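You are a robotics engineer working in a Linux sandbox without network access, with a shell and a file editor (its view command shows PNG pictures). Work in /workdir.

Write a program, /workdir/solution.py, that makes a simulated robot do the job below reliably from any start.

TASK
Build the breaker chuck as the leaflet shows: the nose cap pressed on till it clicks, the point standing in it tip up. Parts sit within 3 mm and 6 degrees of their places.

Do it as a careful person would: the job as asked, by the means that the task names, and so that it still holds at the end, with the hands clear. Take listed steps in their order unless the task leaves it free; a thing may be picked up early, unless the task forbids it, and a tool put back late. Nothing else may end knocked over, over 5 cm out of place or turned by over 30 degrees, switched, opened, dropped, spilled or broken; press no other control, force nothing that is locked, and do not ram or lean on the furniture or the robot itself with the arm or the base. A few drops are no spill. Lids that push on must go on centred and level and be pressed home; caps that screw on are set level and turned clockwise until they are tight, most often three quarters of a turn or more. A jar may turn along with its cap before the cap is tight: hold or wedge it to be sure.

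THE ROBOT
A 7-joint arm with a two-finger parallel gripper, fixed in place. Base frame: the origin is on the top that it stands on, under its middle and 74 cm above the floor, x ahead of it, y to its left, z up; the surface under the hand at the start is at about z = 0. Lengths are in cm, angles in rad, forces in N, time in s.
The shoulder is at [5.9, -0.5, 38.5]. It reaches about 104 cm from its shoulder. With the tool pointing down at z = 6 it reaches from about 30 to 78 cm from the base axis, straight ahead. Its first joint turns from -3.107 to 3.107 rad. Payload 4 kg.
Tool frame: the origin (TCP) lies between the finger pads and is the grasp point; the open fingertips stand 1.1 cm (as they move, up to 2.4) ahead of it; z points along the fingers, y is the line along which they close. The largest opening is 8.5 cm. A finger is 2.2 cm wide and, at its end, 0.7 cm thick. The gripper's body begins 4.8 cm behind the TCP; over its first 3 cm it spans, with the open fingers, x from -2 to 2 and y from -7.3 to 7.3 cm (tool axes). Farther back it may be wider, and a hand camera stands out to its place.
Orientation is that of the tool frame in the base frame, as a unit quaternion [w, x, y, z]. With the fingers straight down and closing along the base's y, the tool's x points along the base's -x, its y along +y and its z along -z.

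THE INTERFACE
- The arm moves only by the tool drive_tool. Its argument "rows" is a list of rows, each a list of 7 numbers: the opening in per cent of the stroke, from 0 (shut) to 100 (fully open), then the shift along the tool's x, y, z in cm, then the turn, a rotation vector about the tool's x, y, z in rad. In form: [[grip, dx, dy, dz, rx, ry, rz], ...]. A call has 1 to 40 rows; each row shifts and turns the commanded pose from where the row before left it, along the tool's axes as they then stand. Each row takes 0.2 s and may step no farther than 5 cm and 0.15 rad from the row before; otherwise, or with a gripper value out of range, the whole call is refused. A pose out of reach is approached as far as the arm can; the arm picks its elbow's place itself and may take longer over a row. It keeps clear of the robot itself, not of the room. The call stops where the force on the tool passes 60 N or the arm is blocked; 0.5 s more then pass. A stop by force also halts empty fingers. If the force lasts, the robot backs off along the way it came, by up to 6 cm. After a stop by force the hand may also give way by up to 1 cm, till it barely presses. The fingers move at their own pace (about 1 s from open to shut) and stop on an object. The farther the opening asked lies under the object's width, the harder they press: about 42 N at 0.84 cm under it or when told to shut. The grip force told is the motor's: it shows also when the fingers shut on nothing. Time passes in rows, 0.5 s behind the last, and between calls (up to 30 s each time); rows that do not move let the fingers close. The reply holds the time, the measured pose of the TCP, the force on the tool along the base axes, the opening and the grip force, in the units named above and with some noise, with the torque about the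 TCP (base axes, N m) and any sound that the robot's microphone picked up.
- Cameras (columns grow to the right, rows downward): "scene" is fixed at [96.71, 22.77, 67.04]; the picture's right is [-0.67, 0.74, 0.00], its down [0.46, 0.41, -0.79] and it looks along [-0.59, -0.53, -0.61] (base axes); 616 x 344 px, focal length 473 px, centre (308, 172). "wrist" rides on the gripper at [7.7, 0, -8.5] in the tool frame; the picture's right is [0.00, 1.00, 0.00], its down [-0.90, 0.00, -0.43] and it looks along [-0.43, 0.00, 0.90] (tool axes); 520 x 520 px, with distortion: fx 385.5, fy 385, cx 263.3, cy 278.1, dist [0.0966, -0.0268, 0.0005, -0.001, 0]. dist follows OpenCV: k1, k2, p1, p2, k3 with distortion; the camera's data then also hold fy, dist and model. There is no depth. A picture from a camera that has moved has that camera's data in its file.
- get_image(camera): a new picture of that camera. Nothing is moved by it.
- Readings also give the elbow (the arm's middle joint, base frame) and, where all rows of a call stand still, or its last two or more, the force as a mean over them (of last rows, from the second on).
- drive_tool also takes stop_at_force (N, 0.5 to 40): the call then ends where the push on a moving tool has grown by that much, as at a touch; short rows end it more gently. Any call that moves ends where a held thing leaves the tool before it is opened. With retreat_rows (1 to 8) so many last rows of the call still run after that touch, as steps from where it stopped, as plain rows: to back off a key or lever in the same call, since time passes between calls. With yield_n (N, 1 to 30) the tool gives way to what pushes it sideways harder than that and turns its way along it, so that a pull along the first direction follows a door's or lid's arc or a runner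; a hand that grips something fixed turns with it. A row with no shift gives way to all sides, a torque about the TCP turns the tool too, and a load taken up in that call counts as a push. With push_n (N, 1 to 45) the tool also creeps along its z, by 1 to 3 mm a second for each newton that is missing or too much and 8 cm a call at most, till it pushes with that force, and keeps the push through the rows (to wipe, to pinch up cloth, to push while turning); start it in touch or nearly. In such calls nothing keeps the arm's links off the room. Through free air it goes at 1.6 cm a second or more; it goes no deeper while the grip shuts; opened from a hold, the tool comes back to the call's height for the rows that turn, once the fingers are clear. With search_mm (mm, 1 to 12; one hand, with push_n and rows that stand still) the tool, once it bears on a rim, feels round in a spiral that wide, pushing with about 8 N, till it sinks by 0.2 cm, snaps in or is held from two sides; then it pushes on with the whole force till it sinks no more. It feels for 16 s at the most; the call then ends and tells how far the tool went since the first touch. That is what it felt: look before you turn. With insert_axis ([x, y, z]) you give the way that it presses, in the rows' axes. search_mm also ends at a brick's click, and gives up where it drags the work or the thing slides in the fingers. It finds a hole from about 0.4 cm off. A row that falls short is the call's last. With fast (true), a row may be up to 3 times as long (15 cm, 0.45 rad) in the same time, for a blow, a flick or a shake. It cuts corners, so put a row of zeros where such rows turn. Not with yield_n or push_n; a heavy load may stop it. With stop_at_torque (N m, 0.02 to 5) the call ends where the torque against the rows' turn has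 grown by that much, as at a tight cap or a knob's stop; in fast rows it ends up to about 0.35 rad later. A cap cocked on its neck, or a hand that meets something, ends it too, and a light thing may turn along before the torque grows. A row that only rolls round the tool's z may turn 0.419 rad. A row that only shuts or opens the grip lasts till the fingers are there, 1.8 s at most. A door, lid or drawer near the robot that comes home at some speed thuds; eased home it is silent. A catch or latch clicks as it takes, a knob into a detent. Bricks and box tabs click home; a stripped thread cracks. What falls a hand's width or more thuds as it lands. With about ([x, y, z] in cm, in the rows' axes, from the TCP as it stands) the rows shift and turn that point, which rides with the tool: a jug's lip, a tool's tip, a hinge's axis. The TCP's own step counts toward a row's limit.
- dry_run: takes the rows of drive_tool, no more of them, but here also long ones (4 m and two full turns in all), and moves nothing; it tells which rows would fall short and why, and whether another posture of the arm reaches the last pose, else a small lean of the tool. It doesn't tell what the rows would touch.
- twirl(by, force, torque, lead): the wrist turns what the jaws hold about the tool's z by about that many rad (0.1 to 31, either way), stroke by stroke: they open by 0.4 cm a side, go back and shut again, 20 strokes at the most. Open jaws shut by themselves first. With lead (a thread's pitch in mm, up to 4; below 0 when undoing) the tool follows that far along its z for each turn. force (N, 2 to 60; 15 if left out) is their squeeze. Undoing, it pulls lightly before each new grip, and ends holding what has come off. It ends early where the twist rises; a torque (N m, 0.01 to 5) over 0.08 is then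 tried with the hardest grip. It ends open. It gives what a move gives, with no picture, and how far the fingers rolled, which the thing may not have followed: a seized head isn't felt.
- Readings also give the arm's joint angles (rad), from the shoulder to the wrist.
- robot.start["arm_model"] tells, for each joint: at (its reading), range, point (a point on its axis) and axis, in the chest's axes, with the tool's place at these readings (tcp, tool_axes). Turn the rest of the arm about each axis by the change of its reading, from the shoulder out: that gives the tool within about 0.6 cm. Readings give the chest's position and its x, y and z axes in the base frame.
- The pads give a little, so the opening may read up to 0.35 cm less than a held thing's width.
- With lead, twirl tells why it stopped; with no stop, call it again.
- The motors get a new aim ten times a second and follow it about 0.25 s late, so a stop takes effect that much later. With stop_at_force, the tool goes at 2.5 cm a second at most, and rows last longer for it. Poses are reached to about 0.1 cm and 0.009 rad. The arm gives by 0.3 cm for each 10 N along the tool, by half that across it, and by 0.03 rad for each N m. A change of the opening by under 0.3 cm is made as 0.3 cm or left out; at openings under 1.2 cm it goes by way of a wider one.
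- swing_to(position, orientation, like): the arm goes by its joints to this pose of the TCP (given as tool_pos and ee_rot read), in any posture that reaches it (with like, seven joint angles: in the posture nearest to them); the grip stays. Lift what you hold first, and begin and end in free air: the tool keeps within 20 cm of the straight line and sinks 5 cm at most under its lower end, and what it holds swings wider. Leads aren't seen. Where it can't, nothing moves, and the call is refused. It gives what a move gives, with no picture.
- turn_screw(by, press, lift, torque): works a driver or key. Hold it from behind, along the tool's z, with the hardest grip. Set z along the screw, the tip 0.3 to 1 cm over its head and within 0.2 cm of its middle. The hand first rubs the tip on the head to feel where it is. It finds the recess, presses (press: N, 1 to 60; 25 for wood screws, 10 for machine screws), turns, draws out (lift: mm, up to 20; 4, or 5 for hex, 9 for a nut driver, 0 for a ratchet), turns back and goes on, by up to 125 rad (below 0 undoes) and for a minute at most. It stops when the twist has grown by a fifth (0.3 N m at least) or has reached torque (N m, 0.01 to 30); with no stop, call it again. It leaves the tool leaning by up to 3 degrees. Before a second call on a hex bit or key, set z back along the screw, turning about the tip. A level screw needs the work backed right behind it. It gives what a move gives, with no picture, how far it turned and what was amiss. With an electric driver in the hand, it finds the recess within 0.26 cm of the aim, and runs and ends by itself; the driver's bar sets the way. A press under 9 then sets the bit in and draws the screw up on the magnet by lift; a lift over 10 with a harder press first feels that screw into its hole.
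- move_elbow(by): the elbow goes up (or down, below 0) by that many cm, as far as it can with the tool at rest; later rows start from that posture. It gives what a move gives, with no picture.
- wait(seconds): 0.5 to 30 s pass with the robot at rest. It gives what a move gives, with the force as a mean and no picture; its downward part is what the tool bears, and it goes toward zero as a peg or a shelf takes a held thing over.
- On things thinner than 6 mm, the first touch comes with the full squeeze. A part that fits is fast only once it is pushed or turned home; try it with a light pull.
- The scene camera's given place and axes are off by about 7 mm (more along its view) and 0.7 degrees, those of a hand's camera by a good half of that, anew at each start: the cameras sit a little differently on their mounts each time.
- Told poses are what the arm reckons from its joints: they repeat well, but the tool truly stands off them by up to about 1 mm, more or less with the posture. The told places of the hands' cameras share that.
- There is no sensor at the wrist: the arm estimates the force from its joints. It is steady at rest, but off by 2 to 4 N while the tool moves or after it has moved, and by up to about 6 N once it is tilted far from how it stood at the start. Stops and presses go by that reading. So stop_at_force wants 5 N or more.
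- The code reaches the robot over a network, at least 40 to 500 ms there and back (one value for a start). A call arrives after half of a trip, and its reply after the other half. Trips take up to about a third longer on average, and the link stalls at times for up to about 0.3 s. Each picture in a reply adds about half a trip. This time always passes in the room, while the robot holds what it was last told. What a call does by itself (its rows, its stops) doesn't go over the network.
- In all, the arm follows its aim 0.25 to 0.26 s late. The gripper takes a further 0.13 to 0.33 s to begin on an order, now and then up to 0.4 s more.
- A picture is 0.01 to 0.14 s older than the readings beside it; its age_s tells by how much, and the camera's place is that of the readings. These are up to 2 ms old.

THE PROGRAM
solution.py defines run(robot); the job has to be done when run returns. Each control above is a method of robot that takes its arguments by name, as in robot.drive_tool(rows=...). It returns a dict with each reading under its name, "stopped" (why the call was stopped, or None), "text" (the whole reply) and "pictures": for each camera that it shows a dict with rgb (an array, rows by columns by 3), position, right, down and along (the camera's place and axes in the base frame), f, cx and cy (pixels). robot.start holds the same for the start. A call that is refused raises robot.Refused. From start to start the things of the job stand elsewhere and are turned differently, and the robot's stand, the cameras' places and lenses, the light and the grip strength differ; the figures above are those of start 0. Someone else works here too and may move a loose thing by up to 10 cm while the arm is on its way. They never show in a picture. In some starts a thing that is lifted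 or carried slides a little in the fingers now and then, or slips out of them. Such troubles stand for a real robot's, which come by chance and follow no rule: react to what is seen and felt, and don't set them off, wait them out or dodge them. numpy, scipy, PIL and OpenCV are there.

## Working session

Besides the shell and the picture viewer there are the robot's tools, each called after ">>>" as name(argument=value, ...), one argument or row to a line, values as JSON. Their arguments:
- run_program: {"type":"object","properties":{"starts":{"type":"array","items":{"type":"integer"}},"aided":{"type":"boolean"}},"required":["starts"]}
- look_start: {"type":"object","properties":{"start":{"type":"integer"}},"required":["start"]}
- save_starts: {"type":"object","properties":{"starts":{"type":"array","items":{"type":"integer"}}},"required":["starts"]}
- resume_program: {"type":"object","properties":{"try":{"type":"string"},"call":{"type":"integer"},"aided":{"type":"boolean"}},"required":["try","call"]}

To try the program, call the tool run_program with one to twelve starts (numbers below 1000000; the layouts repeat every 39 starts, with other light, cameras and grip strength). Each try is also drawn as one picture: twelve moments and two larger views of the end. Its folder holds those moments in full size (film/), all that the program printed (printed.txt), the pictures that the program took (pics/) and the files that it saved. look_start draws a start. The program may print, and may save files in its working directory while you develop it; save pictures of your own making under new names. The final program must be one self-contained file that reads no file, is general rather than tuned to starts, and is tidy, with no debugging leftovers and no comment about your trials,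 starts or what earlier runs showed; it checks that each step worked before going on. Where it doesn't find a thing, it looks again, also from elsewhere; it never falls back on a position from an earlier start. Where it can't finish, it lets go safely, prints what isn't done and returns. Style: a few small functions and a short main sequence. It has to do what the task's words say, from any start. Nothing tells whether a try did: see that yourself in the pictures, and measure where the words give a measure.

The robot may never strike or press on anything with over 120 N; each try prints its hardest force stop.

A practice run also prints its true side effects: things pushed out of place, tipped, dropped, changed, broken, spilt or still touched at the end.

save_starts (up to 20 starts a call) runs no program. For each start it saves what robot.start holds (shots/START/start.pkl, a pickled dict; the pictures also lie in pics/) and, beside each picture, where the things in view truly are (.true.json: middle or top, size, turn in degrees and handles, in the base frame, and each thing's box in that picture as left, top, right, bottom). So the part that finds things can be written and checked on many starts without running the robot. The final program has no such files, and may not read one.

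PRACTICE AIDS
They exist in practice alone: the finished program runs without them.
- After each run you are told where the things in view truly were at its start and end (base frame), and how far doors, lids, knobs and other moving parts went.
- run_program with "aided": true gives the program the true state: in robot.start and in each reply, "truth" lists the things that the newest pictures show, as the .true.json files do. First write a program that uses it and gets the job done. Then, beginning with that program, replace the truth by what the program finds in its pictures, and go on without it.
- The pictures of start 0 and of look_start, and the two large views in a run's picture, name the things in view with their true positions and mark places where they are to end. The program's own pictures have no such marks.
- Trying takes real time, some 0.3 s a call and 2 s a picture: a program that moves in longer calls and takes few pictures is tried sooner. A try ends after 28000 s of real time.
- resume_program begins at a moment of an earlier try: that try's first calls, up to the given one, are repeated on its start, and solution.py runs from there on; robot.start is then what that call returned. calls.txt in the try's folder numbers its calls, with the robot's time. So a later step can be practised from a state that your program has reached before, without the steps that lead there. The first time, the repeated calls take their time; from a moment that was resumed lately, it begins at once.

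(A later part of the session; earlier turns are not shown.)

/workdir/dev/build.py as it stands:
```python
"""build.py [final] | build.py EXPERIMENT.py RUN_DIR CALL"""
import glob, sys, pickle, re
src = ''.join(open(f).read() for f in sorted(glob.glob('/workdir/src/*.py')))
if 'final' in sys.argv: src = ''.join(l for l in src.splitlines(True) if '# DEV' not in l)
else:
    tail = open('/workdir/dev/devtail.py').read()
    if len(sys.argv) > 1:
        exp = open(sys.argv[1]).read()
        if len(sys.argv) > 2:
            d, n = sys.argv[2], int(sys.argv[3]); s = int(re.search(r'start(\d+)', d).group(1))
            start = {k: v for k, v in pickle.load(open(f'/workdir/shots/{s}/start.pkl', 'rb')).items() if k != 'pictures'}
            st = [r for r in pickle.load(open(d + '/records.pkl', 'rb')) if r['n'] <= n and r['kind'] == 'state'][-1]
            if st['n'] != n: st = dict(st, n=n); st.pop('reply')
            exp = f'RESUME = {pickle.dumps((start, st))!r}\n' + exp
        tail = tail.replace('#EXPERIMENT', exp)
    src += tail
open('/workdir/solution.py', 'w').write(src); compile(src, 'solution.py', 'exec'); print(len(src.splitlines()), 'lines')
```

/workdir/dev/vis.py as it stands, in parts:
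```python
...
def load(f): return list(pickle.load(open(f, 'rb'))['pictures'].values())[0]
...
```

```bash
cd /workdir && python dev/build.py final && sed -n '/^def apart/,/^# -* the things/p' solution.py && sed -n '/^STEPS = /,/^# -* the hand and/p' solution.py
```

```text
1469 lines
def apart(A, B):
    return np.linalg.norm(A[:3, 3] - B[:3, 3])


# ---------------------------------------------------------------- shapes

def circle(r, z, x=0.0, y=0.0):
    """Edge samples (place, direction) of a level circle."""
    a = np.linspace(0, 2 * np.pi, int(12 + 12 * r), endpoint=False)
    return np.c_[x + r * np.cos(a), y + r * np.sin(a), z + 0 * a, -np.sin(a), np.cos(a), 0 * a]


def segment(a, b):
    a, b = np.array(a, float), np.array(b, float)
    n = int(3 + 1.6 * np.linalg.norm(b - a))
    return np.c_[np.linspace(a, b, n + 2)[1:-1], np.tile(unit(b - a), (n, 1))]


def polygon(*corners):
    return np.vstack([segment(corners[i - 1], c) for i, c in enumerate(corners)])


def rectangle(x, y, z):
    return polygon((x, y, z), (-x, y, z), (-x, -y, z), (x, -y, z))


def painted(colour, samples, count=12):
    """Swatches (place, colour) along these edge samples."""
    picks = np.linspace(0, len(samples), count, endpoint=False).astype(int)
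    return np.c_[samples[picks, :3], np.tile(colour, (count, 1))]


def outside(*gaps):
    """Signed distance from a solid, given the gaps to its sides."""
    gaps = np.array(gaps)
    return np.linalg.norm(np.maximum(gaps, 0), axis=0) + np.minimum(gaps.max(0), 0)


@dataclass
class Drum:
    """An upright cylinder or cone, maybe with a bore."""
    r: float
    z0: float
    z1: float
    bore: float = -9.0
    x: float = 0.0
    y: float = 0.0
    taper: float = 0.0      # loss of radius for each cm of height

    def radius(self, z):
        return self.r - self.taper * (z - self.z0)

    def distance(self, P):
        r, z = np.hypot(P[..., 0] - self.x, P[..., 1] - self.y), P[..., 2]
        return outside(np.maximum(r - self.radius(z), self.bore - r), self.z0 - z, z - self.z1)

    def corners(self):
        return np.vstack([circle(self.radius(z), z, self.x, self.y)[:, :3] for z in (self.z0, self.z1)])

    def flanks(self, eye):
        """The lines that bound it as seen from the eye: two, or none from nearly end on."""
        foot = np.array([self.x, self.y, 0])
        cosine = self.radius(eye[2]) / (np.hypot(*(eye - foot)[:2]) + 1e-9)
        if abs(cosine) > 0.85:
            return []
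        sides = [level(heading(eye - foot) + s * np.arccos(cosine)) for s in (1, -1)]
        return [segment(*(foot + z * Z + self.radius(z) * side for z in (self.z0, self.z1))) for side in sides]


class Coil(Drum):
    """A wall of wire, whose turns show from the side."""

    def flanks(self, eye):
        if abs(unit(eye - self.z1 / 2 * Z)[2]) > 0.6:
            return super().flanks(eye)
        turns = np.vstack([circle(self.r, z) for z in np.linspace(self.z0, self.z1, 10)])
        return [turns[turns[:, :2] @ unit(eye[:2]) > 0.45 * self.r]]


class Hull:
    """The convex solid with these corners."""

    def __init__(self, points):
        self.points = np.array(list(points), float)
        self.sides = np.unique(ConvexHull(self.points).equations.round(6), axis=0)

    def distance(self, P):
        return outside(*np.moveaxis(P @ self.sides[:, :3].T + self.sides[:, 3], -1, 0))

    def corners(self):
        return self.points


def block(x, y, z):
    return Hull(product((-x, x), (-y, y), (0, z)))


@dataclass(eq=False)
class Shape:
    """Solids, their sharp edges, round walls whose outline shows, and swatches of colour."""
    name: str
    solids: list
    edges: list = field(default_factory=list)
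    walls: list = field(default_factory=list)
    swatches: list = field(default_factory=list)
    yaw_span: float = 0.0       # half the turn about the vertical after which it looks the same

    @cached_property
    def size(self):
        return np.linalg.norm(np.ptp(np.vstack([s.corners() for s in self.solids]), axis=0)) / 2

    def distance(self, P):
        return np.min([s.distance(P) for s in self.solids], axis=0)

    def hides(self, eye, P):
        steps = np.r_[0.12:4:0.12, 4:14:0.3][:, None, None]
        return (self.distance(P + steps * unit(eye - P)) < -0.03).any(0)

    def outline(self, eye):
        """The edge samples that show from the eye."""
        samples = np.vstack(self.edges + [line for wall in self.walls for line in wall.flanks(eye)])
        return samples[~self.hides(eye, samples[:, :3])]


# ---------------------------------------------------------------- the things
STEPS = [*ROLLERS, RING, SPRING, BUFFER, SLEEVE, CAP, POINT]


# ---------------------------------------------------------------- pictures

def sample(image, uv, mode=cv2.INTER_LINEAR):
    """The image's values at pixels uv; zero off the picture."""
    flat = np.clip(uv, -9, 9999).astype(np.float32).reshape(-1, 2)
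    rows = np.resize(flat, (len(flat) // 1000 + 1, 1000, 2))
    values = cv2.remap(image, rows, None, mode).reshape(-1, *image.shape[2:])
    return values[:len(flat)].reshape(uv.shape[:-1] + image.shape[2:])


def edge_directions(tone):
    """Per pixel: the doubled angle of its edge as a vector, of length 1 where the edge is clear."""
    gx, gy = (cv2.Sobel(tone, cv2.CV_32F, *d, scale=1 / 8) for d in ((1, 0), (0, 1)))
    xx, yy, xy = (gx * gx).sum(2), (gy * gy).sum(2), (gx * gy).sum(2)
    return np.dstack([xx - yy, 2 * xy]) / (xx + yy + 0.025 ** 2)[..., None]


def bench_relative(rgb):
    """The picture's colours relative to the bench round them, which is the bluest large area."""
    r, g, b = np.moveaxis(np.log(cv2.GaussianBlur(rgb, (0, 0), 0.7) + 6), -1, 0)
    colour = np.dstack([r - g, b - g, (r + g + b) / 3])
    blueness = 2 * b - r - g - (colour[..., 2] < np.percentile(colour[..., 2], 20))
    colour -= np.median(colour[blueness >= np.percentile(blueness, 75)], axis=0)
    bench = np.exp(-((colour / np.float32([0.08, 0.06, 0.8])) ** 4).sum(-1))
    colour[..., 2] -= cv2.blur(bench * colour[..., 2], (101, 101)) / (cv2.blur(bench, (101, 101)) + 0.02)
    return colour


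class View:
    """A picture with its camera's pose and lens. `blind` marks the pixels to ignore."""

    def __init__(self, picture):
        axes = np.array([picture[k] for k in ("right", "down", "along")]).T
        self.camera = pose(picture["position"], Rotation.from_matrix(axes).as_matrix())
        self.focal = np.array([picture["f"], picture.get("fy", picture["f"])])
        self.centre = np.array([picture["cx"], picture["cy"]])
        self.dist = np.array(picture.get("dist", np.zeros(5)), float)
        self.rgb = picture["rgb"].astype(np.float32)
        self.tone = cv2.GaussianBlur(np.sqrt(self.rgb / np.median(self.rgb) + 0.04), (0, 0), 0.7)
        self.colour = bench_relative(self.rgb)
        self.grain = edge_directions(self.tone)
        warmth = self.colour[..., 0] - self.colour[..., 1]
        warm = np.maximum((warmth - 0.06) / 0.16, (self.rgb[..., 0] - 235) / 10)
        self.steel = np.minimum(warm, (0.65 - warmth) / 0.2).clip(0, 1)     # 0 on the bench and on the rack
        self.blind = np.zeros(self.rgb.shape[:2], np.uint8)

    @property
    def eye(self):
        return self.camera[:3, 3]

    def pixel_size(self, place):
        return np.linalg.norm(place - self.eye) / self.focal[0]

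    def project(self, P):
        Q = (P - self.eye) @ self.camera[:3, :3]
        depth = np.maximum(Q[..., 2], 1e-3)
        x, y = Q[..., 0] / depth, Q[..., 1] / depth
        k1, k2, p1, p2, k3 = self.dist
        r = np.minimum(x * x + y * y, 2)
        bent = [x * k + 2 * p1 * x * y + p2 * (r + 2 * x * x), y * k + p1 * (r + 2 * y * y) + 2 * p2 * x * y]
        return np.stack(bent, -1) * self.focal + self.centre

    def shows(self, uv):
        return sample(1 - self.blind, uv, cv2.INTER_NEAREST) > 0

    def in_front(self, corners):
        """Corners of that part of a convex solid which lies in front of the camera."""
        depth = (corners - self.eye) @ self.camera[:3, 2] - 2
        front, back = corners[depth > 0], corners[depth <= 0, None]
        share = depth[depth > 0] / (depth[depth > 0] - depth[depth <= 0, None])
        return np.vstack([front, *(front + share[..., None] * (back - front))])

    def without(self, things, rim=1):
        """A copy that is blind where these (shape, pose) things are."""
        view = copy(self)
        view.blind = np.zeros_like(self.blind)
        for shape, T in things:
            for solid in shape.solids:
                P = self.in_front(apply(T, solid.corners()))
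                if len(P):
                    uv = self.project(P)
                    uv /= np.maximum(np.abs(uv).max(1, keepdims=True) / 9000, 1)
                    cv2.fillConvexPoly(view.blind, cv2.convexHull(uv.round().astype(np.int32)), 1)
        view.blind = cv2.dilate(view.blind, np.ones((2 * rim + 1,) * 2)) | self.blind
        return view

    def trace(self, samples):
        """Pixels and picture normals of edge samples."""
        uv = self.project(samples[..., :3])
        along = unit(self.project(samples[..., :3] + 0.01 * samples[..., 3:]) - uv)
        return uv, along[..., ::-1] * [1, -1]

    def mean_shown(self, values, uv, filler=0.0):
        """The mean of the values whose pixels show; if under half do, the filler makes up that half."""
        shown = self.shows(uv)
        lack = np.maximum(0.5 * shown.shape[-1] - shown.sum(-1), 1e-9)
        return ((values * shown).sum(-1) + filler * lack) / (shown.sum(-1) + lack)

    def support(self, samples, blur=0.0):
        """How well picture edges follow the samples (last axis but one): 1 at best, 0 by chance."""
        uv, n = self.trace(samples)
        grain = sample(cv2.GaussianBlur(self.grain, (0, 0), blur) if blur else self.grain, uv)
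        nx, ny = n[..., 0], n[..., 1]
        return self.mean_shown(grain[..., 0] * (nx * nx - ny * ny) + grain[..., 1] * 2 * nx * ny, uv)

    def likeness(self, places, colours):
        """How well the picture has these colours at these places (last axis but one), from 0 to 1."""
        uv = self.project(places)
        leeway = np.c_[0.07 + 0.25 * np.abs(colours[:, :2]), np.maximum(2.5 * np.abs(colours[:, 0]), 0.4)]
        misfit = (((sample(self.colour, uv) - colours) / leeway) ** 2).sum(-1)
        return self.mean_shown(np.exp(-0.5 * misfit), uv, 0.3)

    def nearest_edges(self, samples, reach):
        """For each sample: the edge pixel found within reach, the normal, and a weight."""
        uv, n = self.trace(samples)
        steps = np.arange(-reach - 1.5, reach + 1.6, 0.5)
        across, along = uv[:, None] + steps[:, None] * n[:, None], n[:, None, ::-1] * [1, -1]
        profile = np.mean([sample(self.tone, across + k * along) for k in (-1.5, 0, 1.5)], axis=0)
        slope = np.linalg.norm(profile[:, 2:] - profile[:, :-2], axis=2)
        before, here, after, steps = slope[:, :-2], slope[:, 1:-1], slope[:, 2:], steps[2:-2]
        peaks = here * (here >= before) * (here >= after) * np.exp(-0.5 * (steps / reach) ** 2)
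        best = np.arange(len(uv)), peaks.argmax(1)
        bend = np.minimum(before[best] - 2 * here[best] + after[best], -1e-6)
        found = uv + (steps[best[1]] + 0.25 * (before[best] - after[best]) / bend)[:, None] * n
        weight = np.clip((peaks[best] - 0.012) / 0.04, 0, 1) * self.shows(uv + 3 * n) * self.shows(uv - 3 * n)
        return found, n, weight


# ---------------------------------------------------------------- finding things in pictures

Find = namedtuple("Find", "merit pose")


def best_of(finds):
    return max([Find(0.0, None), *finds], key=lambda found: found.merit)


def in_batches(function, rows, size):
    """The function's values for all the rows, worked out batch by batch to spare memory."""
    return np.concatenate([function(rows[i:i + size]) for i in range(0, len(rows), size)])


def placed(samples, T):
    """Edge samples moved by a pose or by a stack of poses."""
    R = np.swapaxes(T[..., :3, :3], -1, -2)
    return np.concatenate([samples[:, :3] @ R + T[..., None, :3, 3], samples[:, 3:] @ R], axis=-1)


def poses(twists):
    """A stack of poses from rows of shift and rotation vector."""
    T = np.tile(np.eye(4), (len(twists), 1, 1))
    T[:, :3, :3], T[:, :3, 3] = Rotation.from_rotvec(twists[:, 3:]).as_matrix(), twists[:, :3]
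    return T


def grid(spans, steps):
    """All combinations of multiples of each step that cover each span either way."""
    axes = [s * np.arange(-round(span / s), round(span / s) + 1) for span, s in zip(spans, steps)]
    return np.stack(np.meshgrid(*axes, indexing="ij"), -1).reshape(-1, len(axes))


def seen(view, shape, T):
    """The shape's edge samples that face the camera when it has pose T, in its own frame."""
    return shape.outline(apply(inv(T), view.eye))


def edge_match(view, shape, T):
    return view.support(placed(seen(view, shape, T), T))


def colour_match(view, shape, T, shifts=np.zeros(3)):
    """How well the picture has every colour of the shape at this pose, or at shifts of it: 1 at best."""
    likeness = [view.likeness(shifts[..., None, :] + apply(T, s[:, :3]), s[:, 3:]) for s in shape.swatches]
    return np.exp(np.average(np.log(np.add(likeness, 0.02)), axis=0, weights=[len(s) for s in shape.swatches]))


def lying_roller(shape, T):
    """Such a one is told by its patch of steel; its reflections would mislead a fit by edges."""
    return shape in ROLLERS and abs(T[2, 2]) < 0.5


def patch_match(view, roller, T):
    """How well a roller at each of these poses fills a steel patch of its own: 1 at best."""
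    foot, axis = T[:, None, :3, 3], T[:, None, :3, 2]
    side = unit(np.cross(axis, foot - view.eye))
    ahead, crest = unit(np.cross(foot - view.eye, side)), 0.5 * np.cross(axis, side)
    bulge = np.abs((crest * ahead).sum(-1, keepdims=True))
    spine = foot + np.linspace(0.15, roller.height - 0.15, 6)[:, None] * axis
    core = [spine + crest * np.cos(a) + 0.5 * side * np.sin(a) for a in (-1.1, 0, 1.1)]
    rim = [spine[:, 1:5] + k * side for k in (-0.9, -0.7, 0.7, 0.9)]
    rim += [spine[:, [end]] + sign * (bulge + gap) * ahead + k * side
            for end, sign in ((0, -1), (-1, 1)) for gap in (0.3, 0.5) for k in (-0.3, -0.1, 0.1, 0.3)]
    core, rim = (view.project(np.concatenate(points, axis=1)) for points in (core, rim))
    return view.mean_shown(sample(view.steel, core), core) + sample(1 - view.steel, rim).mean(-1) - 1


def merit(view, shape, T):
    """How well the picture shows the shape's edges and colours at this pose, from 0 to 1."""
    if lying_roller(shape, T):
        return max(patch_match(view, shape, T[None])[0], 0) ** 2
    return max(edge_match(view, shape, T), 0) ** 0.62 * colour_match(view, shape, T) ** 0.38


def in_sight(view, shape, T):
    return view.shows(view.project(apply(T, seen(view, shape, T)[:, :3]))).mean() > 0.85


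def settle(scenes, start, spread, reaches=(3, 2, 1.5)):
    """Fits parameters so that model edges lie on picture edges.

    scenes(x) lists (view, shape, pose) for parameters x; `spread` is how far they may be from `start`.
    """
    x, spread = np.array(start, float), np.maximum(spread, 1e-5)
    for reach in reaches:
        marks = []
        for view, shape, T in scenes(x):
            samples = seen(view, shape, T)
            marks.append((samples[:, :3], *view.nearest_edges(placed(samples, T), reach)))

        def misses(y):
            return np.concatenate([((view.project(apply(T, P)) - found) * n).sum(1)
                                   for (view, _, T), (P, found, n, _) in zip(scenes(y), marks)])

        trust, first, step = np.concatenate([m[3] for m in marks]), misses(x), np.zeros(len(x))
        slopes = np.array([misses(x + d) - first for d in np.diag(spread * 1e-3)]).T / 1e-3
        for _ in range(6):
            weight = trust / (1 + ((first + slopes @ step) / (0.35 * reach)) ** 2) / 2
            step = -np.linalg.solve(slopes.T * weight @ slopes + np.eye(len(x)),
                                    slopes.T @ (weight * first) + (x - start) / spread)
        x = x + step * spread
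    return x


def fit(view, shape, T, span, pivot=None):
    """The pose that puts the shape's edges on the picture's.

    It differs from T by about `span` at most: shifts along and turns about the axes of the pivot.
    """
    pivot = T if pivot is None else pivot
    local = inv(pivot) @ T
    step = 2.5 * view.pixel_size(pivot[:3, 3])
    twists, outline = grid(span, [step] * 3 + [step / shape.size] * 3), seen(view, shape, T)
    support = in_batches(lambda some: view.support(placed(outline, pivot @ poses(some) @ local), 1.2), twists, 400)
    best = twists[np.argmax(support - 0.02 * ((twists / np.maximum(span, 1e-5)) ** 2).sum(1))]

    def moved(x):
        return pivot @ pose(x[:3], x[3:]) @ local

    return moved(settle(lambda x: [(view, shape, moved(x))], best, span))


def nudged(view, shape, T, span):
    """The find at about this pose, after a small shift and turn on the bench."""
    if not lying_roller(shape, T):
        middle = shape.middle(T) if shape in STEPS else T[:3, 3]
        T = fit(view, shape, T, [span, span, 0, 0, 0, min(yaw_span(shape, T), 0.12)], pose(middle))
    return Find(merit(view, shape, T), T)


def yaw_span(shape, T):
    return shape.yaw_span if abs(T[2, 2]) > 0.99 else np.pi / 2


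def guess_by_edges(view, shape, rest, places, step):
    """The best few poses near these places, by colours first and then by edges."""
    yaws, options = grid([yaw_span(shape, rest)], [0.16])[:, 0], []
    for yaw in yaws:
        turned = pose(turn=yaw * Z) @ rest
        colour = in_batches(lambda some: colour_match(view, shape, turned, some), places, 5000)
        best = np.argsort(-colour)[:max(1500 // len(yaws), 250)]
        outline = placed(seen(view, shape, shifted(turned, places[best[0]])), turned)
        blur = max(0.8, 0.4 * step / view.pixel_size(places[best[0]]))
        edges = view.support(outline + places[best, None] @ np.eye(3, 6), blur)
        options.append(np.c_[places[best, :2], np.full(len(best), yaw), np.sqrt(colour[best]) * (0.05 + edges.clip(0))])
    options = np.vstack(options)
    for _ in range(3):
        x, y, yaw, _ = options[options[:, 3].argmax()]
        options[np.linalg.norm((options[:, :3] - [x, y, yaw]) * [1, 1, shape.size], axis=1) < shape.size / 2, 3] = -1
        yield pose([x, y, 0], yaw * Z) @ rest


def guess_by_patch(view, roller, rest, places, step):
    """The best pose of a lying roller near these places."""
    def matches(options):
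        return in_batches(lambda T: patch_match(view, roller, T), poses(options @ np.eye(6)[[0, 1, 5]]) @ rest, 2000)

    uv = view.project(places + roller.middle(rest))
    places = places[np.argsort(-sample(view.steel - cv2.blur(view.steel, (61, 61)), uv))[:1500]]
    options = np.vstack([places + yaw * Z for yaw in 0.3 * np.arange(11)])
    for fineness in (3, 9):
        options = options[matches(options).argmax()] + grid([3] * 3, [1] * 3) * [step, step, 0.3] / fineness
    match = matches(options)
    x, y, yaw = options[match > match.max() - 0.02].mean(0)
    yield pose([x, y, 0], yaw * Z) @ rest


def find(view, shape, near, radius, rest=UPRIGHT):
    """The best pose within the radius of a shape that rests on the bench like this, and its merit."""
    step = max(shape.size / 9, 0.3)
    places = grid([radius] * 2, [step] * 2)
    places = np.c_[places[np.hypot(*places.T) < radius + step] + near[:2]] @ np.eye(2, 3)
    places = places[view.shows(view.project(places))]
    guess = guess_by_patch if lying_roller(shape, rest) else guess_by_edges
    guesses = guess(view, shape, rest, places, step) if len(places) else []
    return best_of(nudged(view, shape, T, step) for T in guesses)


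def identify(views, part, near):
    """The pose near this place that suits all the pictures best, however the part has come to rest."""
    finds = []
    for view, (i, rest) in product(views, enumerate(part.rests + part.odd_rests)):
        T = find(view, part, near, 7, rest).pose
        if T is not None:
            merits = [nudged(other, part, T, 0.15).merit for other in views]
            finds.append(Find(np.mean(merits) - 0.02 * (i >= len(part.rests)), T))
    return best_of(finds)


# ---------------------------------------------------------------- the hand and the arm's geometry
```

>>> run_program(
  starts=[165,166,167,168,169,170,171,172,173,174,175,176],
)

```text
start 165: the program ran to its end; ended at 449 s after 241 calls; force stops 0; side effects: none; picture: runs/039_start165/film.png
truly, at the start (base frame, cm): locking ring middle [32.7, 38.0, 1.1], turned -167.0 degrees; coil spring middle [72.8, 24.8, 1.2], turned -80.0 degrees; buffer ring middle [44.3, 37.7, 0.6], turned 109.0 degrees; grip sleeve middle [81.1, 35.0, 2.0], turned -12.0 degrees; short breaker point middle [20.8, 24.9, 8.4], turned 9.0 degrees; rubber nose cap middle [59.4, 30.0, 0.9], turned 62.0 degrees; chuck leaflet middle [39.4, 55.3, 13.3], turned 6.0 degrees
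truly, at the end (base frame, cm): locking ring middle [44.4, 24.6, 4.7], turned 172.0 degrees; grip sleeve middle [44.5, 24.7, 7.7], turned 102.0 degrees; short breaker point middle [44.5, 24.6, 14.0], turned -81.0 degrees; rubber nose cap middle [44.5, 24.6, 10.7], turned 66.0 degrees; chuck leaflet middle [39.4, 55.3, 13.3], turned 6.0 degrees
Trying again: the buffer ring isn't between the fingers.
The chuck is built.

start 166: the program ran to its end; ended at 592 s after 291 calls; force stops 0; side effects: none; picture: runs/039_start166/film.png
truly, at the start (base frame, cm): locking roller middle [30.3, 25.6, 3.4], turned 9.0 degrees; locking roller middle [34.5, 26.3, 3.4], turned 9.0 degrees; locking ring middle [77.8, 23.8, 1.1], turned 118.0 degrees; coil spring middle [64.8, 35.6, 1.2], turned 176.0 degrees; buffer ring middle [42.3, 37.3, 0.6], turned 4.0 degrees; grip sleeve middle [50.9, 11.8, 2.0], turned -172.0 degrees; short breaker point middle [25.8, 24.9, 8.4], turned 9.0 degrees; rubber nose cap middle [30.7, 5.9, 0.9], turned 106.0 degrees; chuck leaflet middle [41.6, 55.6, 13.3], turned 7.0 degrees
truly, at the end (base frame, cm): locking ring middle [49.5, 24.6, 4.7], turned 154.0 degrees; grip sleeve middle [49.5, 24.7, 7.7], turned -178.0 degrees; short breaker point middle [49.5, 24.6, 14.0], turned -82.0 degrees; rubber nose cap middle [49.5, 24.6, 10.7], turned 57.0 degrees
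Trying again: the locking ring isn't between the fingers.
Trying again: the coil spring slipped in the fingers.
Trying again: the nose cap slipped in the fingers.
The chuck is built.

start 167: the program ran to its end; ended at 468 s after 231 calls; force stops 0; side effects: none; picture: runs/039_start167/film.png
truly, at the start (base frame, cm): locking roller middle [36.0, 14.3, 3.4], turned -36.0 degrees; locking roller middle [39.4, 11.9, 3.4], turned -36.0 degrees; locking ring middle [81.2, -9.6, 1.1], turned 156.0 degrees; coil spring middle [42.6, 4.8, 1.2], turned 65.0 degrees; buffer ring middle [56.8, -15.2, 0.6], turned 41.0 degrees; grip sleeve middle [64.6, -3.8, 2.0], turned 70.0 degrees; short breaker point middle [32.3, 17.1, 8.4], turned -36.0 degrees; rubber nose cap middle [34.4, 0.0, 0.9], turned -146.0 degrees; chuck leaflet middle [64.2, 22.8, 13.3], turned -48.0 degrees
truly, at the end (base frame, cm): locking ring middle [48.9, 0.1, 4.7], turned -90.0 degrees; grip sleeve middle [48.8, 0.2, 7.7], turned 154.0 degrees; short breaker point middle [48.8, 0.1, 14.0], turned -96.0 degrees; rubber nose cap middle [48.9, 0.1, 10.7], turned -137.0 degrees
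The chuck is built.

start 168: the program ran to its end; ended at 472 s after 235 calls; force stops 0; side effects: none; picture: runs/039_start168/film.png
truly, at the start (base frame, cm): locking roller middle [30.3, 25.6, 3.4], turned 9.0 degrees; locking roller middle [34.5, 26.3, 3.4], turned 9.0 degrees; locking ring middle [61.4, 18.4, 1.1], turned -89.0 degrees; coil spring middle [40.3, 17.3, 1.2], turned 178.0 degrees; buffer ring middle [44.6, 36.2, 0.6], turned -87.0 degrees; grip sleeve middle [73.7, 13.3, 2.0], turned -152.0 degrees; short breaker point middle [25.8, 24.9, 8.4], turned 9.0 degrees; rubber nose cap middle [61.2, 30.5, 0.9], turned -171.0 degrees; chuck leaflet middle [42.4, 54.3, 13.3], turned 7.0 degrees
truly, at the end (base frame, cm): locking ring middle [49.6, 24.6, 4.7], turned -50.0 degrees; grip sleeve middle [49.6, 24.6, 7.7], turned -113.0 degrees; short breaker point middle [49.5, 24.6, 14.0], turned -81.0 degrees; rubber nose cap middle [49.5, 24.6, 10.7], turned -177.0 degrees
Trying again: the coil spring isn't between the fingers.
The chuck is built.

start 169: the program ran to its end; ended at 635 s after 272 calls; force stops 0; side effects: none; picture: runs/039_start169/film.png
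truly, at the start (base frame, cm): locking roller middle [20.6, 69.7, 3.4], turned -81.0 degrees; locking roller middle [21.3, 65.5, 3.4], turned -81.0 degrees; locking ring middle [5.8, 37.5, 1.1], turned -8.0 degrees; coil spring middle [27.3, 43.5, 1.2], turned -146.0 degrees; buffer ring middle [42.4, 22.4, 0.6], turned 129.0 degrees; grip sleeve middle [25.3, 33.6, 2.0], turned -33.0 degrees; short breaker point middle [19.9, 74.2, 8.4], turned -81.0 degrees; rubber nose cap middle [28.6, 60.0, 0.9], turned -56.0 degrees
truly, at the end (base frame, cm): locking ring middle [19.7, 50.5, 4.7], turned 1.0 degrees; grip sleeve middle [19.6, 50.5, 7.7], turned 17.0 degrees; short breaker point middle [19.6, 50.4, 14.0], turned -79.0 degrees; rubber nose cap middle [19.6, 50.5, 10.7], turned -51.0 degrees; chuck leaflet middle [49.4, 62.1, 13.3], turned -79.0 degrees
Trying again: the coil spring isn't between the fingers.
Trying again: the nose cap slipped in the fingers.
The chuck is built.

start 170: the program ran to its end; ended at 1090 s after 428 calls; force stops 0; side effects: ch cap on the floor; picture: runs/039_start170/film.png
truly, at the start (base frame, cm): locking roller middle [25.3, 30.6, 3.4], turned 9.0 degrees; locking roller middle [29.5, 31.3, 3.4], turned 9.0 degrees; locking ring middle [56.8, 28.0, 1.1], turned 62.0 degrees; coil spring middle [65.0, 43.3, 1.2], turned 148.0 degrees; buffer ring middle [53.3, 38.6, 0.6], turned 163.0 degrees; grip sleeve middle [76.0, 45.4, 2.0], turned -102.0 degrees; short breaker point middle [20.8, 29.9, 8.4], turned 9.0 degrees; rubber nose cap middle [25.5, 38.6, 0.9], turned 6.0 degrees; chuck leaflet middle [31.6, 59.0, 13.3], turned 17.0 degrees; circuit board middle [-20.4, 33.5, 0.7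], turned 12.0 degrees
truly, at the end (base frame, cm): locking ring middle [44.6, 29.6, 4.7], turned 25.0 degrees; buffer ring middle [44.5, 29.6, 8.7], turned 170.0 degrees; grip sleeve middle [44.5, 29.6, 7.7], turned 162.0 degrees; short breaker point middle [20.8, 29.9, 8.4], turned 9.0 degrees; chuck leaflet middle [31.6, 59.0, 13.3], turned 17.0 degrees
Trying again: the nose cap slipped in the fingers.
Trying again: the nose cap is nowhere to be seen.
Trying again: the nose cap doesn't click.
Trying again: the nose cap doesn't click.
Trying again: the nose cap doesn't click.
Trying again: the nose cap doesn't click.
Trying again: the nose cap doesn't click.
Trying again: the nose cap doesn't click.
Trying again: the nose cap doesn't click.
Trying again: the nose cap doesn't click.
Trying again: the nose cap doesn't click.
Stopped: the nose cap doesn't click. Not done: nose cap, point.

start 171: the program ran to its end; ended at 530 s after 250 calls; force stops 0; side effects: none; picture: runs/039_start171/film.png
truly, at the start (base frame, cm): locking roller middle [35.3, 25.6, 3.4], turned 9.0 degrees; locking roller middle [39.5, 26.3, 3.4], turned 9.0 degrees; locking ring middle [69.7, 36.5, 1.1], turned 0.0 degrees; coil spring middle [46.4, 30.1, 1.2], turned 153.0 degrees; buffer ring middle [66.0, 27.2, 0.6], turned -143.0 degrees; grip sleeve middle [79.1, 42.5, 2.0], turned -134.0 degrees; short breaker point middle [30.8, 24.9, 8.4], turned 9.0 degrees; rubber nose cap middle [45.1, 7.0, 0.9], turned 153.0 degrees
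truly, at the end (base frame, cm): locking ring middle [54.6, 24.6, 4.7], turned -6.0 degrees; grip sleeve middle [54.5, 24.6, 7.7], turned 133.0 degrees; short breaker point middle [54.5, 24.6, 14.0], turned -78.0 degrees; rubber nose cap middle [54.5, 24.6, 10.7], turned 102.0 degrees
Trying again: the first locking roller slipped in the fingers.
The chuck is built.

start 172: the program ran to its end; ended at 469 s after 241 calls; force stops 0; side effects: none; picture: runs/039_start172/film.png
truly, at the start (base frame, cm): locking roller middle [30.3, 30.6, 3.4], turned 9.0 degrees; locking roller middle [34.5, 31.3, 3.4], turned 9.0 degrees; locking ring middle [55.8, 39.6, 1.1], turned -18.0 degrees; coil spring middle [58.1, 21.1, 1.2], turned -61.0 degrees; buffer ring middle [76.2, 41.7, 0.6], turned -7.0 degrees; grip sleeve middle [64.5, 40.1, 2.0], turned -167.0 degrees; short breaker point middle [25.8, 29.9, 8.4], turned 9.0 degrees; rubber nose cap middle [70.2, 21.1, 0.9], turned -150.0 degrees; chuck leaflet middle [44.1, 58.8, 13.3], turned 11.0 degrees
truly, at the end (base frame, cm): locking ring middle [49.5, 29.7, 4.7], turned -24.0 degrees; grip sleeve middle [49.6, 29.7, 7.7], turned 172.0 degrees; short breaker point middle [49.5, 29.6, 14.0], turned -80.0 degrees; rubber nose cap middle [49.5, 29.6, 10.7], turned -141.0 degrees
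The chuck is built.

start 173: the program ran to its end; ended at 575 s after 255 calls; force stops 0; side effects: none; picture: runs/039_start173/film.png
truly, at the start (base frame, cm): locking roller middle [30.3, 30.6, 3.4], turned 9.0 degrees; locking roller middle [34.5, 31.3, 3.4], turned 9.0 degrees; locking ring middle [64.6, 35.6, 1.1], turned -165.0 degrees; coil spring middle [52.0, 19.2, 1.2], turned 77.0 degrees; buffer ring middle [70.8, 22.7, 0.6], turned 151.0 degrees; grip sleeve middle [42.2, 38.8, 2.0], turned -130.0 degrees; short breaker point middle [25.8, 29.9, 8.4], turned 9.0 degrees; rubber nose cap middle [63.0, 19.6, 0.9], turned -33.0 degrees; chuck leaflet middle [42.6, 60.4, 13.3], turned 9.0 degrees
truly, at the end (base frame, cm): locking ring middle [49.5, 29.7, 4.7], turned -155.0 degrees; grip sleeve middle [49.5, 29.6, 7.7], turned -149.0 degrees; short breaker point middle [49.5, 29.6, 14.0], turned 40.0 degrees; rubber nose cap middle [49.5, 29.6, 10.7], turned -23.0 degrees
The chuck is built.

start 174: the program ran to its end; ended at 429 s after 232 calls; force stops 0; side effects: none; picture: runs/039_start174/film.png
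truly, at the start (base frame, cm): locking ring middle [53.0, 31.3, 1.1], turned 79.0 degrees; coil spring middle [37.0, 15.3, 1.2], turned -86.0 degrees; buffer ring middle [61.8, 25.7, 0.6], turned 4.0 degrees; grip sleeve middle [68.5, 56.8, 2.0], turned -12.0 degrees; short breaker point middle [20.8, 24.9, 8.4], turned 9.0 degrees; rubber nose cap middle [34.4, 21.4, 0.9], turned -162.0 degrees; chuck leaflet middle [38.1, 48.9, 13.3], turned 0.0 degrees
truly, at the end (base frame, cm): locking ring middle [44.5, 24.7, 4.7], turned 134.0 degrees; grip sleeve middle [44.6, 24.6, 7.7], turned 57.0 degrees; short breaker point middle [44.5, 24.6, 14.0], turned -81.0 degrees; rubber nose cap middle [44.5, 24.6, 10.7], turned 148.0 degrees; chuck leaflet middle [38.1, 48.9, 13.3], turned 0.0 degrees
The chuck is built.

start 175: the program ran to its end; ended at 496 s after 245 calls; force stops 0; side effects: none; picture: runs/039_start175/film.png
truly, at the start (base frame, cm): locking roller middle [36.0, 14.3, 3.4], turned -36.0 degrees; locking roller middle [39.4, 11.9, 3.4], turned -36.0 degrees; locking ring middle [54.6, -12.4, 1.1], turned 128.0 degrees; coil spring middle [54.5, 11.3, 1.2], turned 26.0 degrees; buffer ring middle [70.6, -18.9, 0.6], turned -177.0 degrees; grip sleeve middle [78.2, -11.1, 2.0], turned 36.0 degrees; short breaker point middle [32.3, 17.1, 8.4], turned -36.0 degrees; rubber nose cap middle [40.8, 22.6, 0.9], turned 122.0 degrees; chuck leaflet middle [69.4, 21.8, 13.3], turned -36.0 degrees
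truly, at the end (base frame, cm): locking ring middle [48.9, 0.1, 4.7], turned 137.0 degrees; grip sleeve middle [48.9, 0.2, 7.7], turned 135.0 degrees; short breaker point middle [48.8, 0.1, 14.0], turned -96.0 degrees; rubber nose cap middle [48.9, 0.1, 10.7], turned 86.0 degrees
Trying again: the locking ring isn't between the fingers.
The chuck is built.

start 176: the program ran to its end; ended at 584 s after 257 calls; force stops 0; side effects: none; picture: runs/039_start176/film.png
truly, at the start (base frame, cm): locking roller middle [40.3, 25.6, 3.4], turned 9.0 degrees; locking roller middle [44.5, 26.3, 3.4], turned 9.0 degrees; locking ring middle [72.5, 18.9, 1.1], turned 18.0 degrees; coil spring middle [70.3, 31.5, 1.2], turned -172.0 degrees; buffer ring middle [78.3, 35.9, 0.6], turned 70.0 degrees; grip sleeve middle [61.6, 39.0, 2.0], turned 89.0 degrees; short breaker point middle [35.8, 24.9, 8.4], turned 9.0 degrees; rubber nose cap middle [48.8, 36.5, 0.9], turned 13.0 degrees; chuck leaflet middle [55.4, 56.0, 13.3], turned 8.0 degrees
truly, at the end (base frame, cm): locking ring middle [59.6, 24.6, 4.7], turned 12.0 degrees; grip sleeve middle [59.6, 24.6, 7.7], turned 68.0 degrees; short breaker point middle [59.5, 24.6, 14.0], turned 69.0 degrees; rubber nose cap middle [59.5, 24.6, 10.7], turned -8.0 degrees
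The chuck is built.
```

```bash
cd /workdir && cp solution.py final_v5.py; python - <<'E'
import json,glob
for f in sorted(glob.glob('/workdir/runs/039_start170/pics/*.json')):
    n=int(f.split('/')[-1][:3])
    if n>190:
        j=json.load(open(f)); print(n,f[-10:-5],[round(v,1) for v in j['position']],[round(v,2) for v in j['along']])
E
sed -n 175,215p runs/039_start170/calls.txt | tr '\n' ';'
```

```text
191 wrist [45.9, 26.6, 26.5] [-0.01, 0.02, -1.0]
202 wrist [39.0, 50.2, 25.4] [0.2, -0.74, -0.64]
208 wrist [28.3, 33.7, 20.7] [-0.12, 0.2, -0.97]
212 wrist [28.4, 34.0, 12.7] [-0.12, 0.2, -0.97]
216 wrist [28.3, 33.9, 20.6] [-0.12, 0.2, -0.97]
220 wrist [46.5, 24.1, 34.9] [-0.04, 0.26, -0.96]
224 wrist [45.1, 30.2, 40.0] [-0.01, -0.01, -1.0]
226 wrist [59.0, 29.7, 50.0] [-0.01, -0.0, -1.0]
227 scene [136.4, -12.7, 90.0] [-0.73, 0.36, -0.59]
229 wrist [6.5, 44.1, 21.3] [-0.13, -0.49, -0.86]
234 wrist [-0.4, 26.3, 22.9] [0.18, 0.31, -0.94]
237 wrist [37.8, 42.1, 50.0] [-0.0, -0.01, -1.0]
239 wrist [45.4, 21.9, 49.2] [-0.15, -0.09, -0.98]
242 wrist [73.0, 29.7, 50.0] [-0.01, -0.01, -1.0]
244 wrist [58.8, 54.1, 50.0] [-0.01, -0.01, -1.0]
245 scene [136.4, -12.7, 90.0] [-0.73, 0.36, -0.59]
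249 wrist [4.3, -14.2, 28.9] [0.01, -0.0, -1.0]
254 wrist [4.5, -31.6, 16.2] [-0.0, 0.77, -0.63]
258 wrist [30.7, 54.1, 50.0] [0.0, -0.01, -1.0]
261 wrist [18.9, 38.3, 49.2] [-0.05, -0.17, -0.98]
263 wrist [29.2, 44.6, 21.3] [-0.0, -0.5, -0.86]
266 wrist [32.1, 22.3, 21.2] [-0.13, 0.49, -0.86]
270 wrist [39.4, 7.6, 49.2] [-0.18, -0.04, -0.98]
272 wrist [59.0, 5.2, 50.0] [-0.01, 0.0, -1.0]
273 scene [136.4, -12.7, 90.0] [-0.73, 0.36, -0.59]
277 wrist [-8.5, 43.9, 16.2] [-0.2, -0.74, -0.64]
281 wrist [-13.0, 27.1, 24.4] [0.0, 0.0, -1.0]
286 wrist [54.9, 62.7, 24.1] [-0.09, -0.16, -0.98]
290 wrist [47.4, 53.9, 23.1] [0.23, 0.24, -0.94]
293 wrist [87.2, -8.2, 23.1] [0.24, 0.24, -0.94]
298 wrist [87.3, 2.4, 23.1] [0.23, -0.24, -0.94]
302 wrist [17.8, 35.5, 18.9] [-0.17, -0.63, -0.76]
307 wrist [16.4, 17.1, 28.4] [-0.09, 0.16, -0.98]
311 wrist [38.4, 52.3, 30.1] [0.2, -0.75, -0.63]
175 336.3 s drive_tool;176 338.3 s drive_tool;177 338.4 s get_image;178 340.2 s drive_tool;179 342.0 s drive_tool;180 343.1 s drive_tool;181 343.2 s get_image;182 345.7 s swing_to;183 346.8 s drive_tool;184 346.8 s get_image;185 348.9 s drive_tool;186 353.3 s swing_to;187 357.6 s swing_to;188 357.7 s get_image;189 361.9 s swing_to;190 362.0 s get_image;191 365.2 s get_image;192 374.2 s swing_to;193 374.3 s get_image;194 378.0 s swing_to;195 381.6 s swing_to;196 385.1 s swing_to;197 385.2 s get_image;198 395.0 s swing_to;199 399.1 s swing_to;200 399.2 s get_image;201 403.2 s swing_to;202 403.3 s get_image;203 409.0 s swing_to;204 409.1 s get_image;205 414.0 s swing_to;206 414.1 s get_image;207 416.9 s get_image;208 426.2 s swing_to;209 429.8 s swing_to;210 433.5 s swing_to;211 433.6 s get_image;212 437.7 s swing_to;213 441.2 s swing_to;214 444.8 s swing_to;215 444.9 s get_image;
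```

View /workdir/runs/039_start170/film.png

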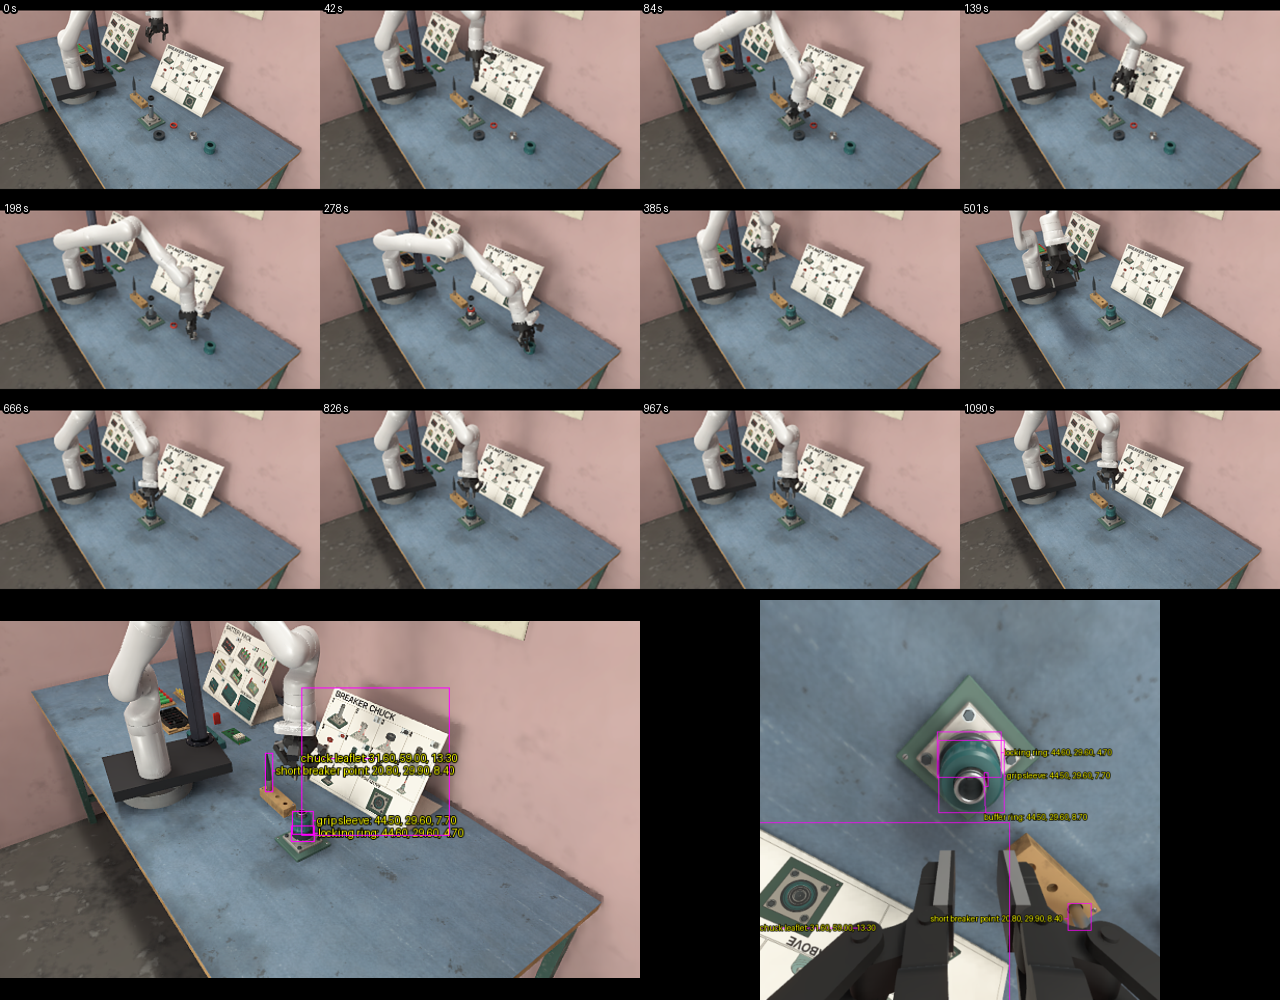

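```bash
cd /workdir && cat dev/common.py; ls dev; ls runs/*/records.pkl | wc -l; ls -d runs/* | cut -d_ -f1 | uniq -c | tr '\n' ' '
```

```text
import pickle, json, glob, sys, time, os
__all__ = ["_load", "L", "pic", "overlay", "sheet", "run_dir", "pics_of", "pickle", "json", "glob", "sys", "time", "os", "np", "cv2"]
def _load(*pats):
    src = ''.join(open(f).read() for f in sorted(glob.glob('/workdir/src/*.py')) if not pats or os.path.basename(f)[:2] in pats)
    return src
def L(f): return pickle.load(open(f, 'rb'))
def pic(f): return list(L(f)['pictures'].values())[0]
import numpy as np, cv2
def overlay(v, items, sc=3, centre=None, half=None, label=''):
    im = cv2.resize((255 * (v.rgb[:, :, ::-1] / 255) ** .8).astype(np.uint8), None, fx=sc, fy=sc, interpolation=cv2.INTER_CUBIC)
    im[cv2.resize(v.blind, None, fx=sc, fy=sc, interpolation=cv2.INTER_NEAREST) > 0, 2] += 40
    for P in items:
        for u in (v.project(P[:, :3]) + .5) * sc - .5:
            if np.abs(u).max() < 1e4: cv2.circle(im, (int(round(u[0])), int(round(u[1]))), 1, (0, 255, 0), -1)
    if centre is not None:
        h = half; u = (v.project(np.asarray(centre, float)) * sc).astype(int); u = np.clip(u, h, np.array(im.shape[1::-1]) - h)
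        im = im[u[1] - h:u[1] + h, u[0] - h:u[0] + h].copy()
    cv2.putText(im, label, (4, 14), 0, .45, (0, 255, 255), 1)
    return im
def sheet(name, ims, n):
    ims = list(ims); H = max(i.shape[0] for i in ims); W = max(i.shape[1] for i in ims)
    ims = [cv2.copyMakeBorder(i, 0, H - i.shape[0], 0, W - i.shape[1], 0) for i in ims]
    while len(ims) % n: ims.append(np.zeros_like(ims[0]))
    cv2.imwrite('/workdir/view/' + name + '.png', np.vstack([np.hstack(ims[i:i + n]) for i in range(0, len(ims), n)]))
def run_dir(r):
    return r if os.path.isdir(str(r)) else sorted(glob.glob(f'/workdir/runs/{int(r):03d}_*'))[0]
def pics_of(r):
    """call number -> picture dict"""
    d = run_dir(r); calls = [int(l.split()[0]) for l in open(d + '/calls.txt') if 'get_image' in l]
    fs = [f for f in sorted(glob.glob(d + '/pics/*.png'), key=lambda f: int(os.path.basename(f).split('_')[0])) if not os.path.basename(f).startswith('000')]
    if len(fs) != len(calls): print('mismatch', len(fs), len(calls))
    class P(dict):
        def __missing__(s, n):
            f = fs[calls.index(n)]; j = json.load(open(f[:-3] + 'json')); j['rgb'] = cv2.imread(f)[:, :, ::-1].copy(); j['file'] = f
            return j
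    p = P(); p.calls = calls
    return p
base.py
build.py
c1.py
col.py
common.py
crop.py
devtail.py
dims.py
e1.py
e2.py
e3.py
e4.py
e5.py
ed.py
f1.py
f2.py
f3.py
f4.py
f5.py
f6.py
f7.py
fallen.pkl
fix0.npy
g1.py
g10.py
g11.py
g2.py
g3.py
g4.py
g5.py
g6.py
g7.py
g8.py
g9.py
h1.py
h2.py
h3.py
h4.py
h5.py
k1.py
k2.py
k3.py
k4.py
k5.py
k6.py
k7.py
k8.py
k9.py
lay.py
lg.sh
looks.pkl
m1.py
m2.py
m3.py
m4.py
mont.py
plate.py
pp.py
pv.py
s1.py
s10.py
s11.py
s12.py
s2.py
s3.py
s4.py
s5.py
s6.py
s7.py
s8.py
s9.py
sheet.py
slides.py
stats.py
t1.py
t2.py
t3.py
t4.py
v1.py
vis.py
x1.py
x2.py
x3.py
x4.py
x5.py
x6.py
x7.py
x8.py
x9.py
148
      1 runs/002       1 runs/004       1 runs/005       1 runs/006       1 runs/007       1 runs/008       1 runs/009       6 runs/010       1 runs/011      10 runs/012       5 runs/013       8 runs/014      12 runs/015       1 runs/016       1 runs/017       1 runs/018       1 runs/019      12 runs/020       4 runs/021      12 runs/022       6 runs/023       4 runs/024      12 runs/025      12 runs/026      12 runs/027       1 runs/029       1 runs/030      12 runs/031      12 runs/032      12 runs/033       8 runs/034       8 runs/035       8 runs/036      12 runs/037       2 runs/038      12 runs/039 
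```

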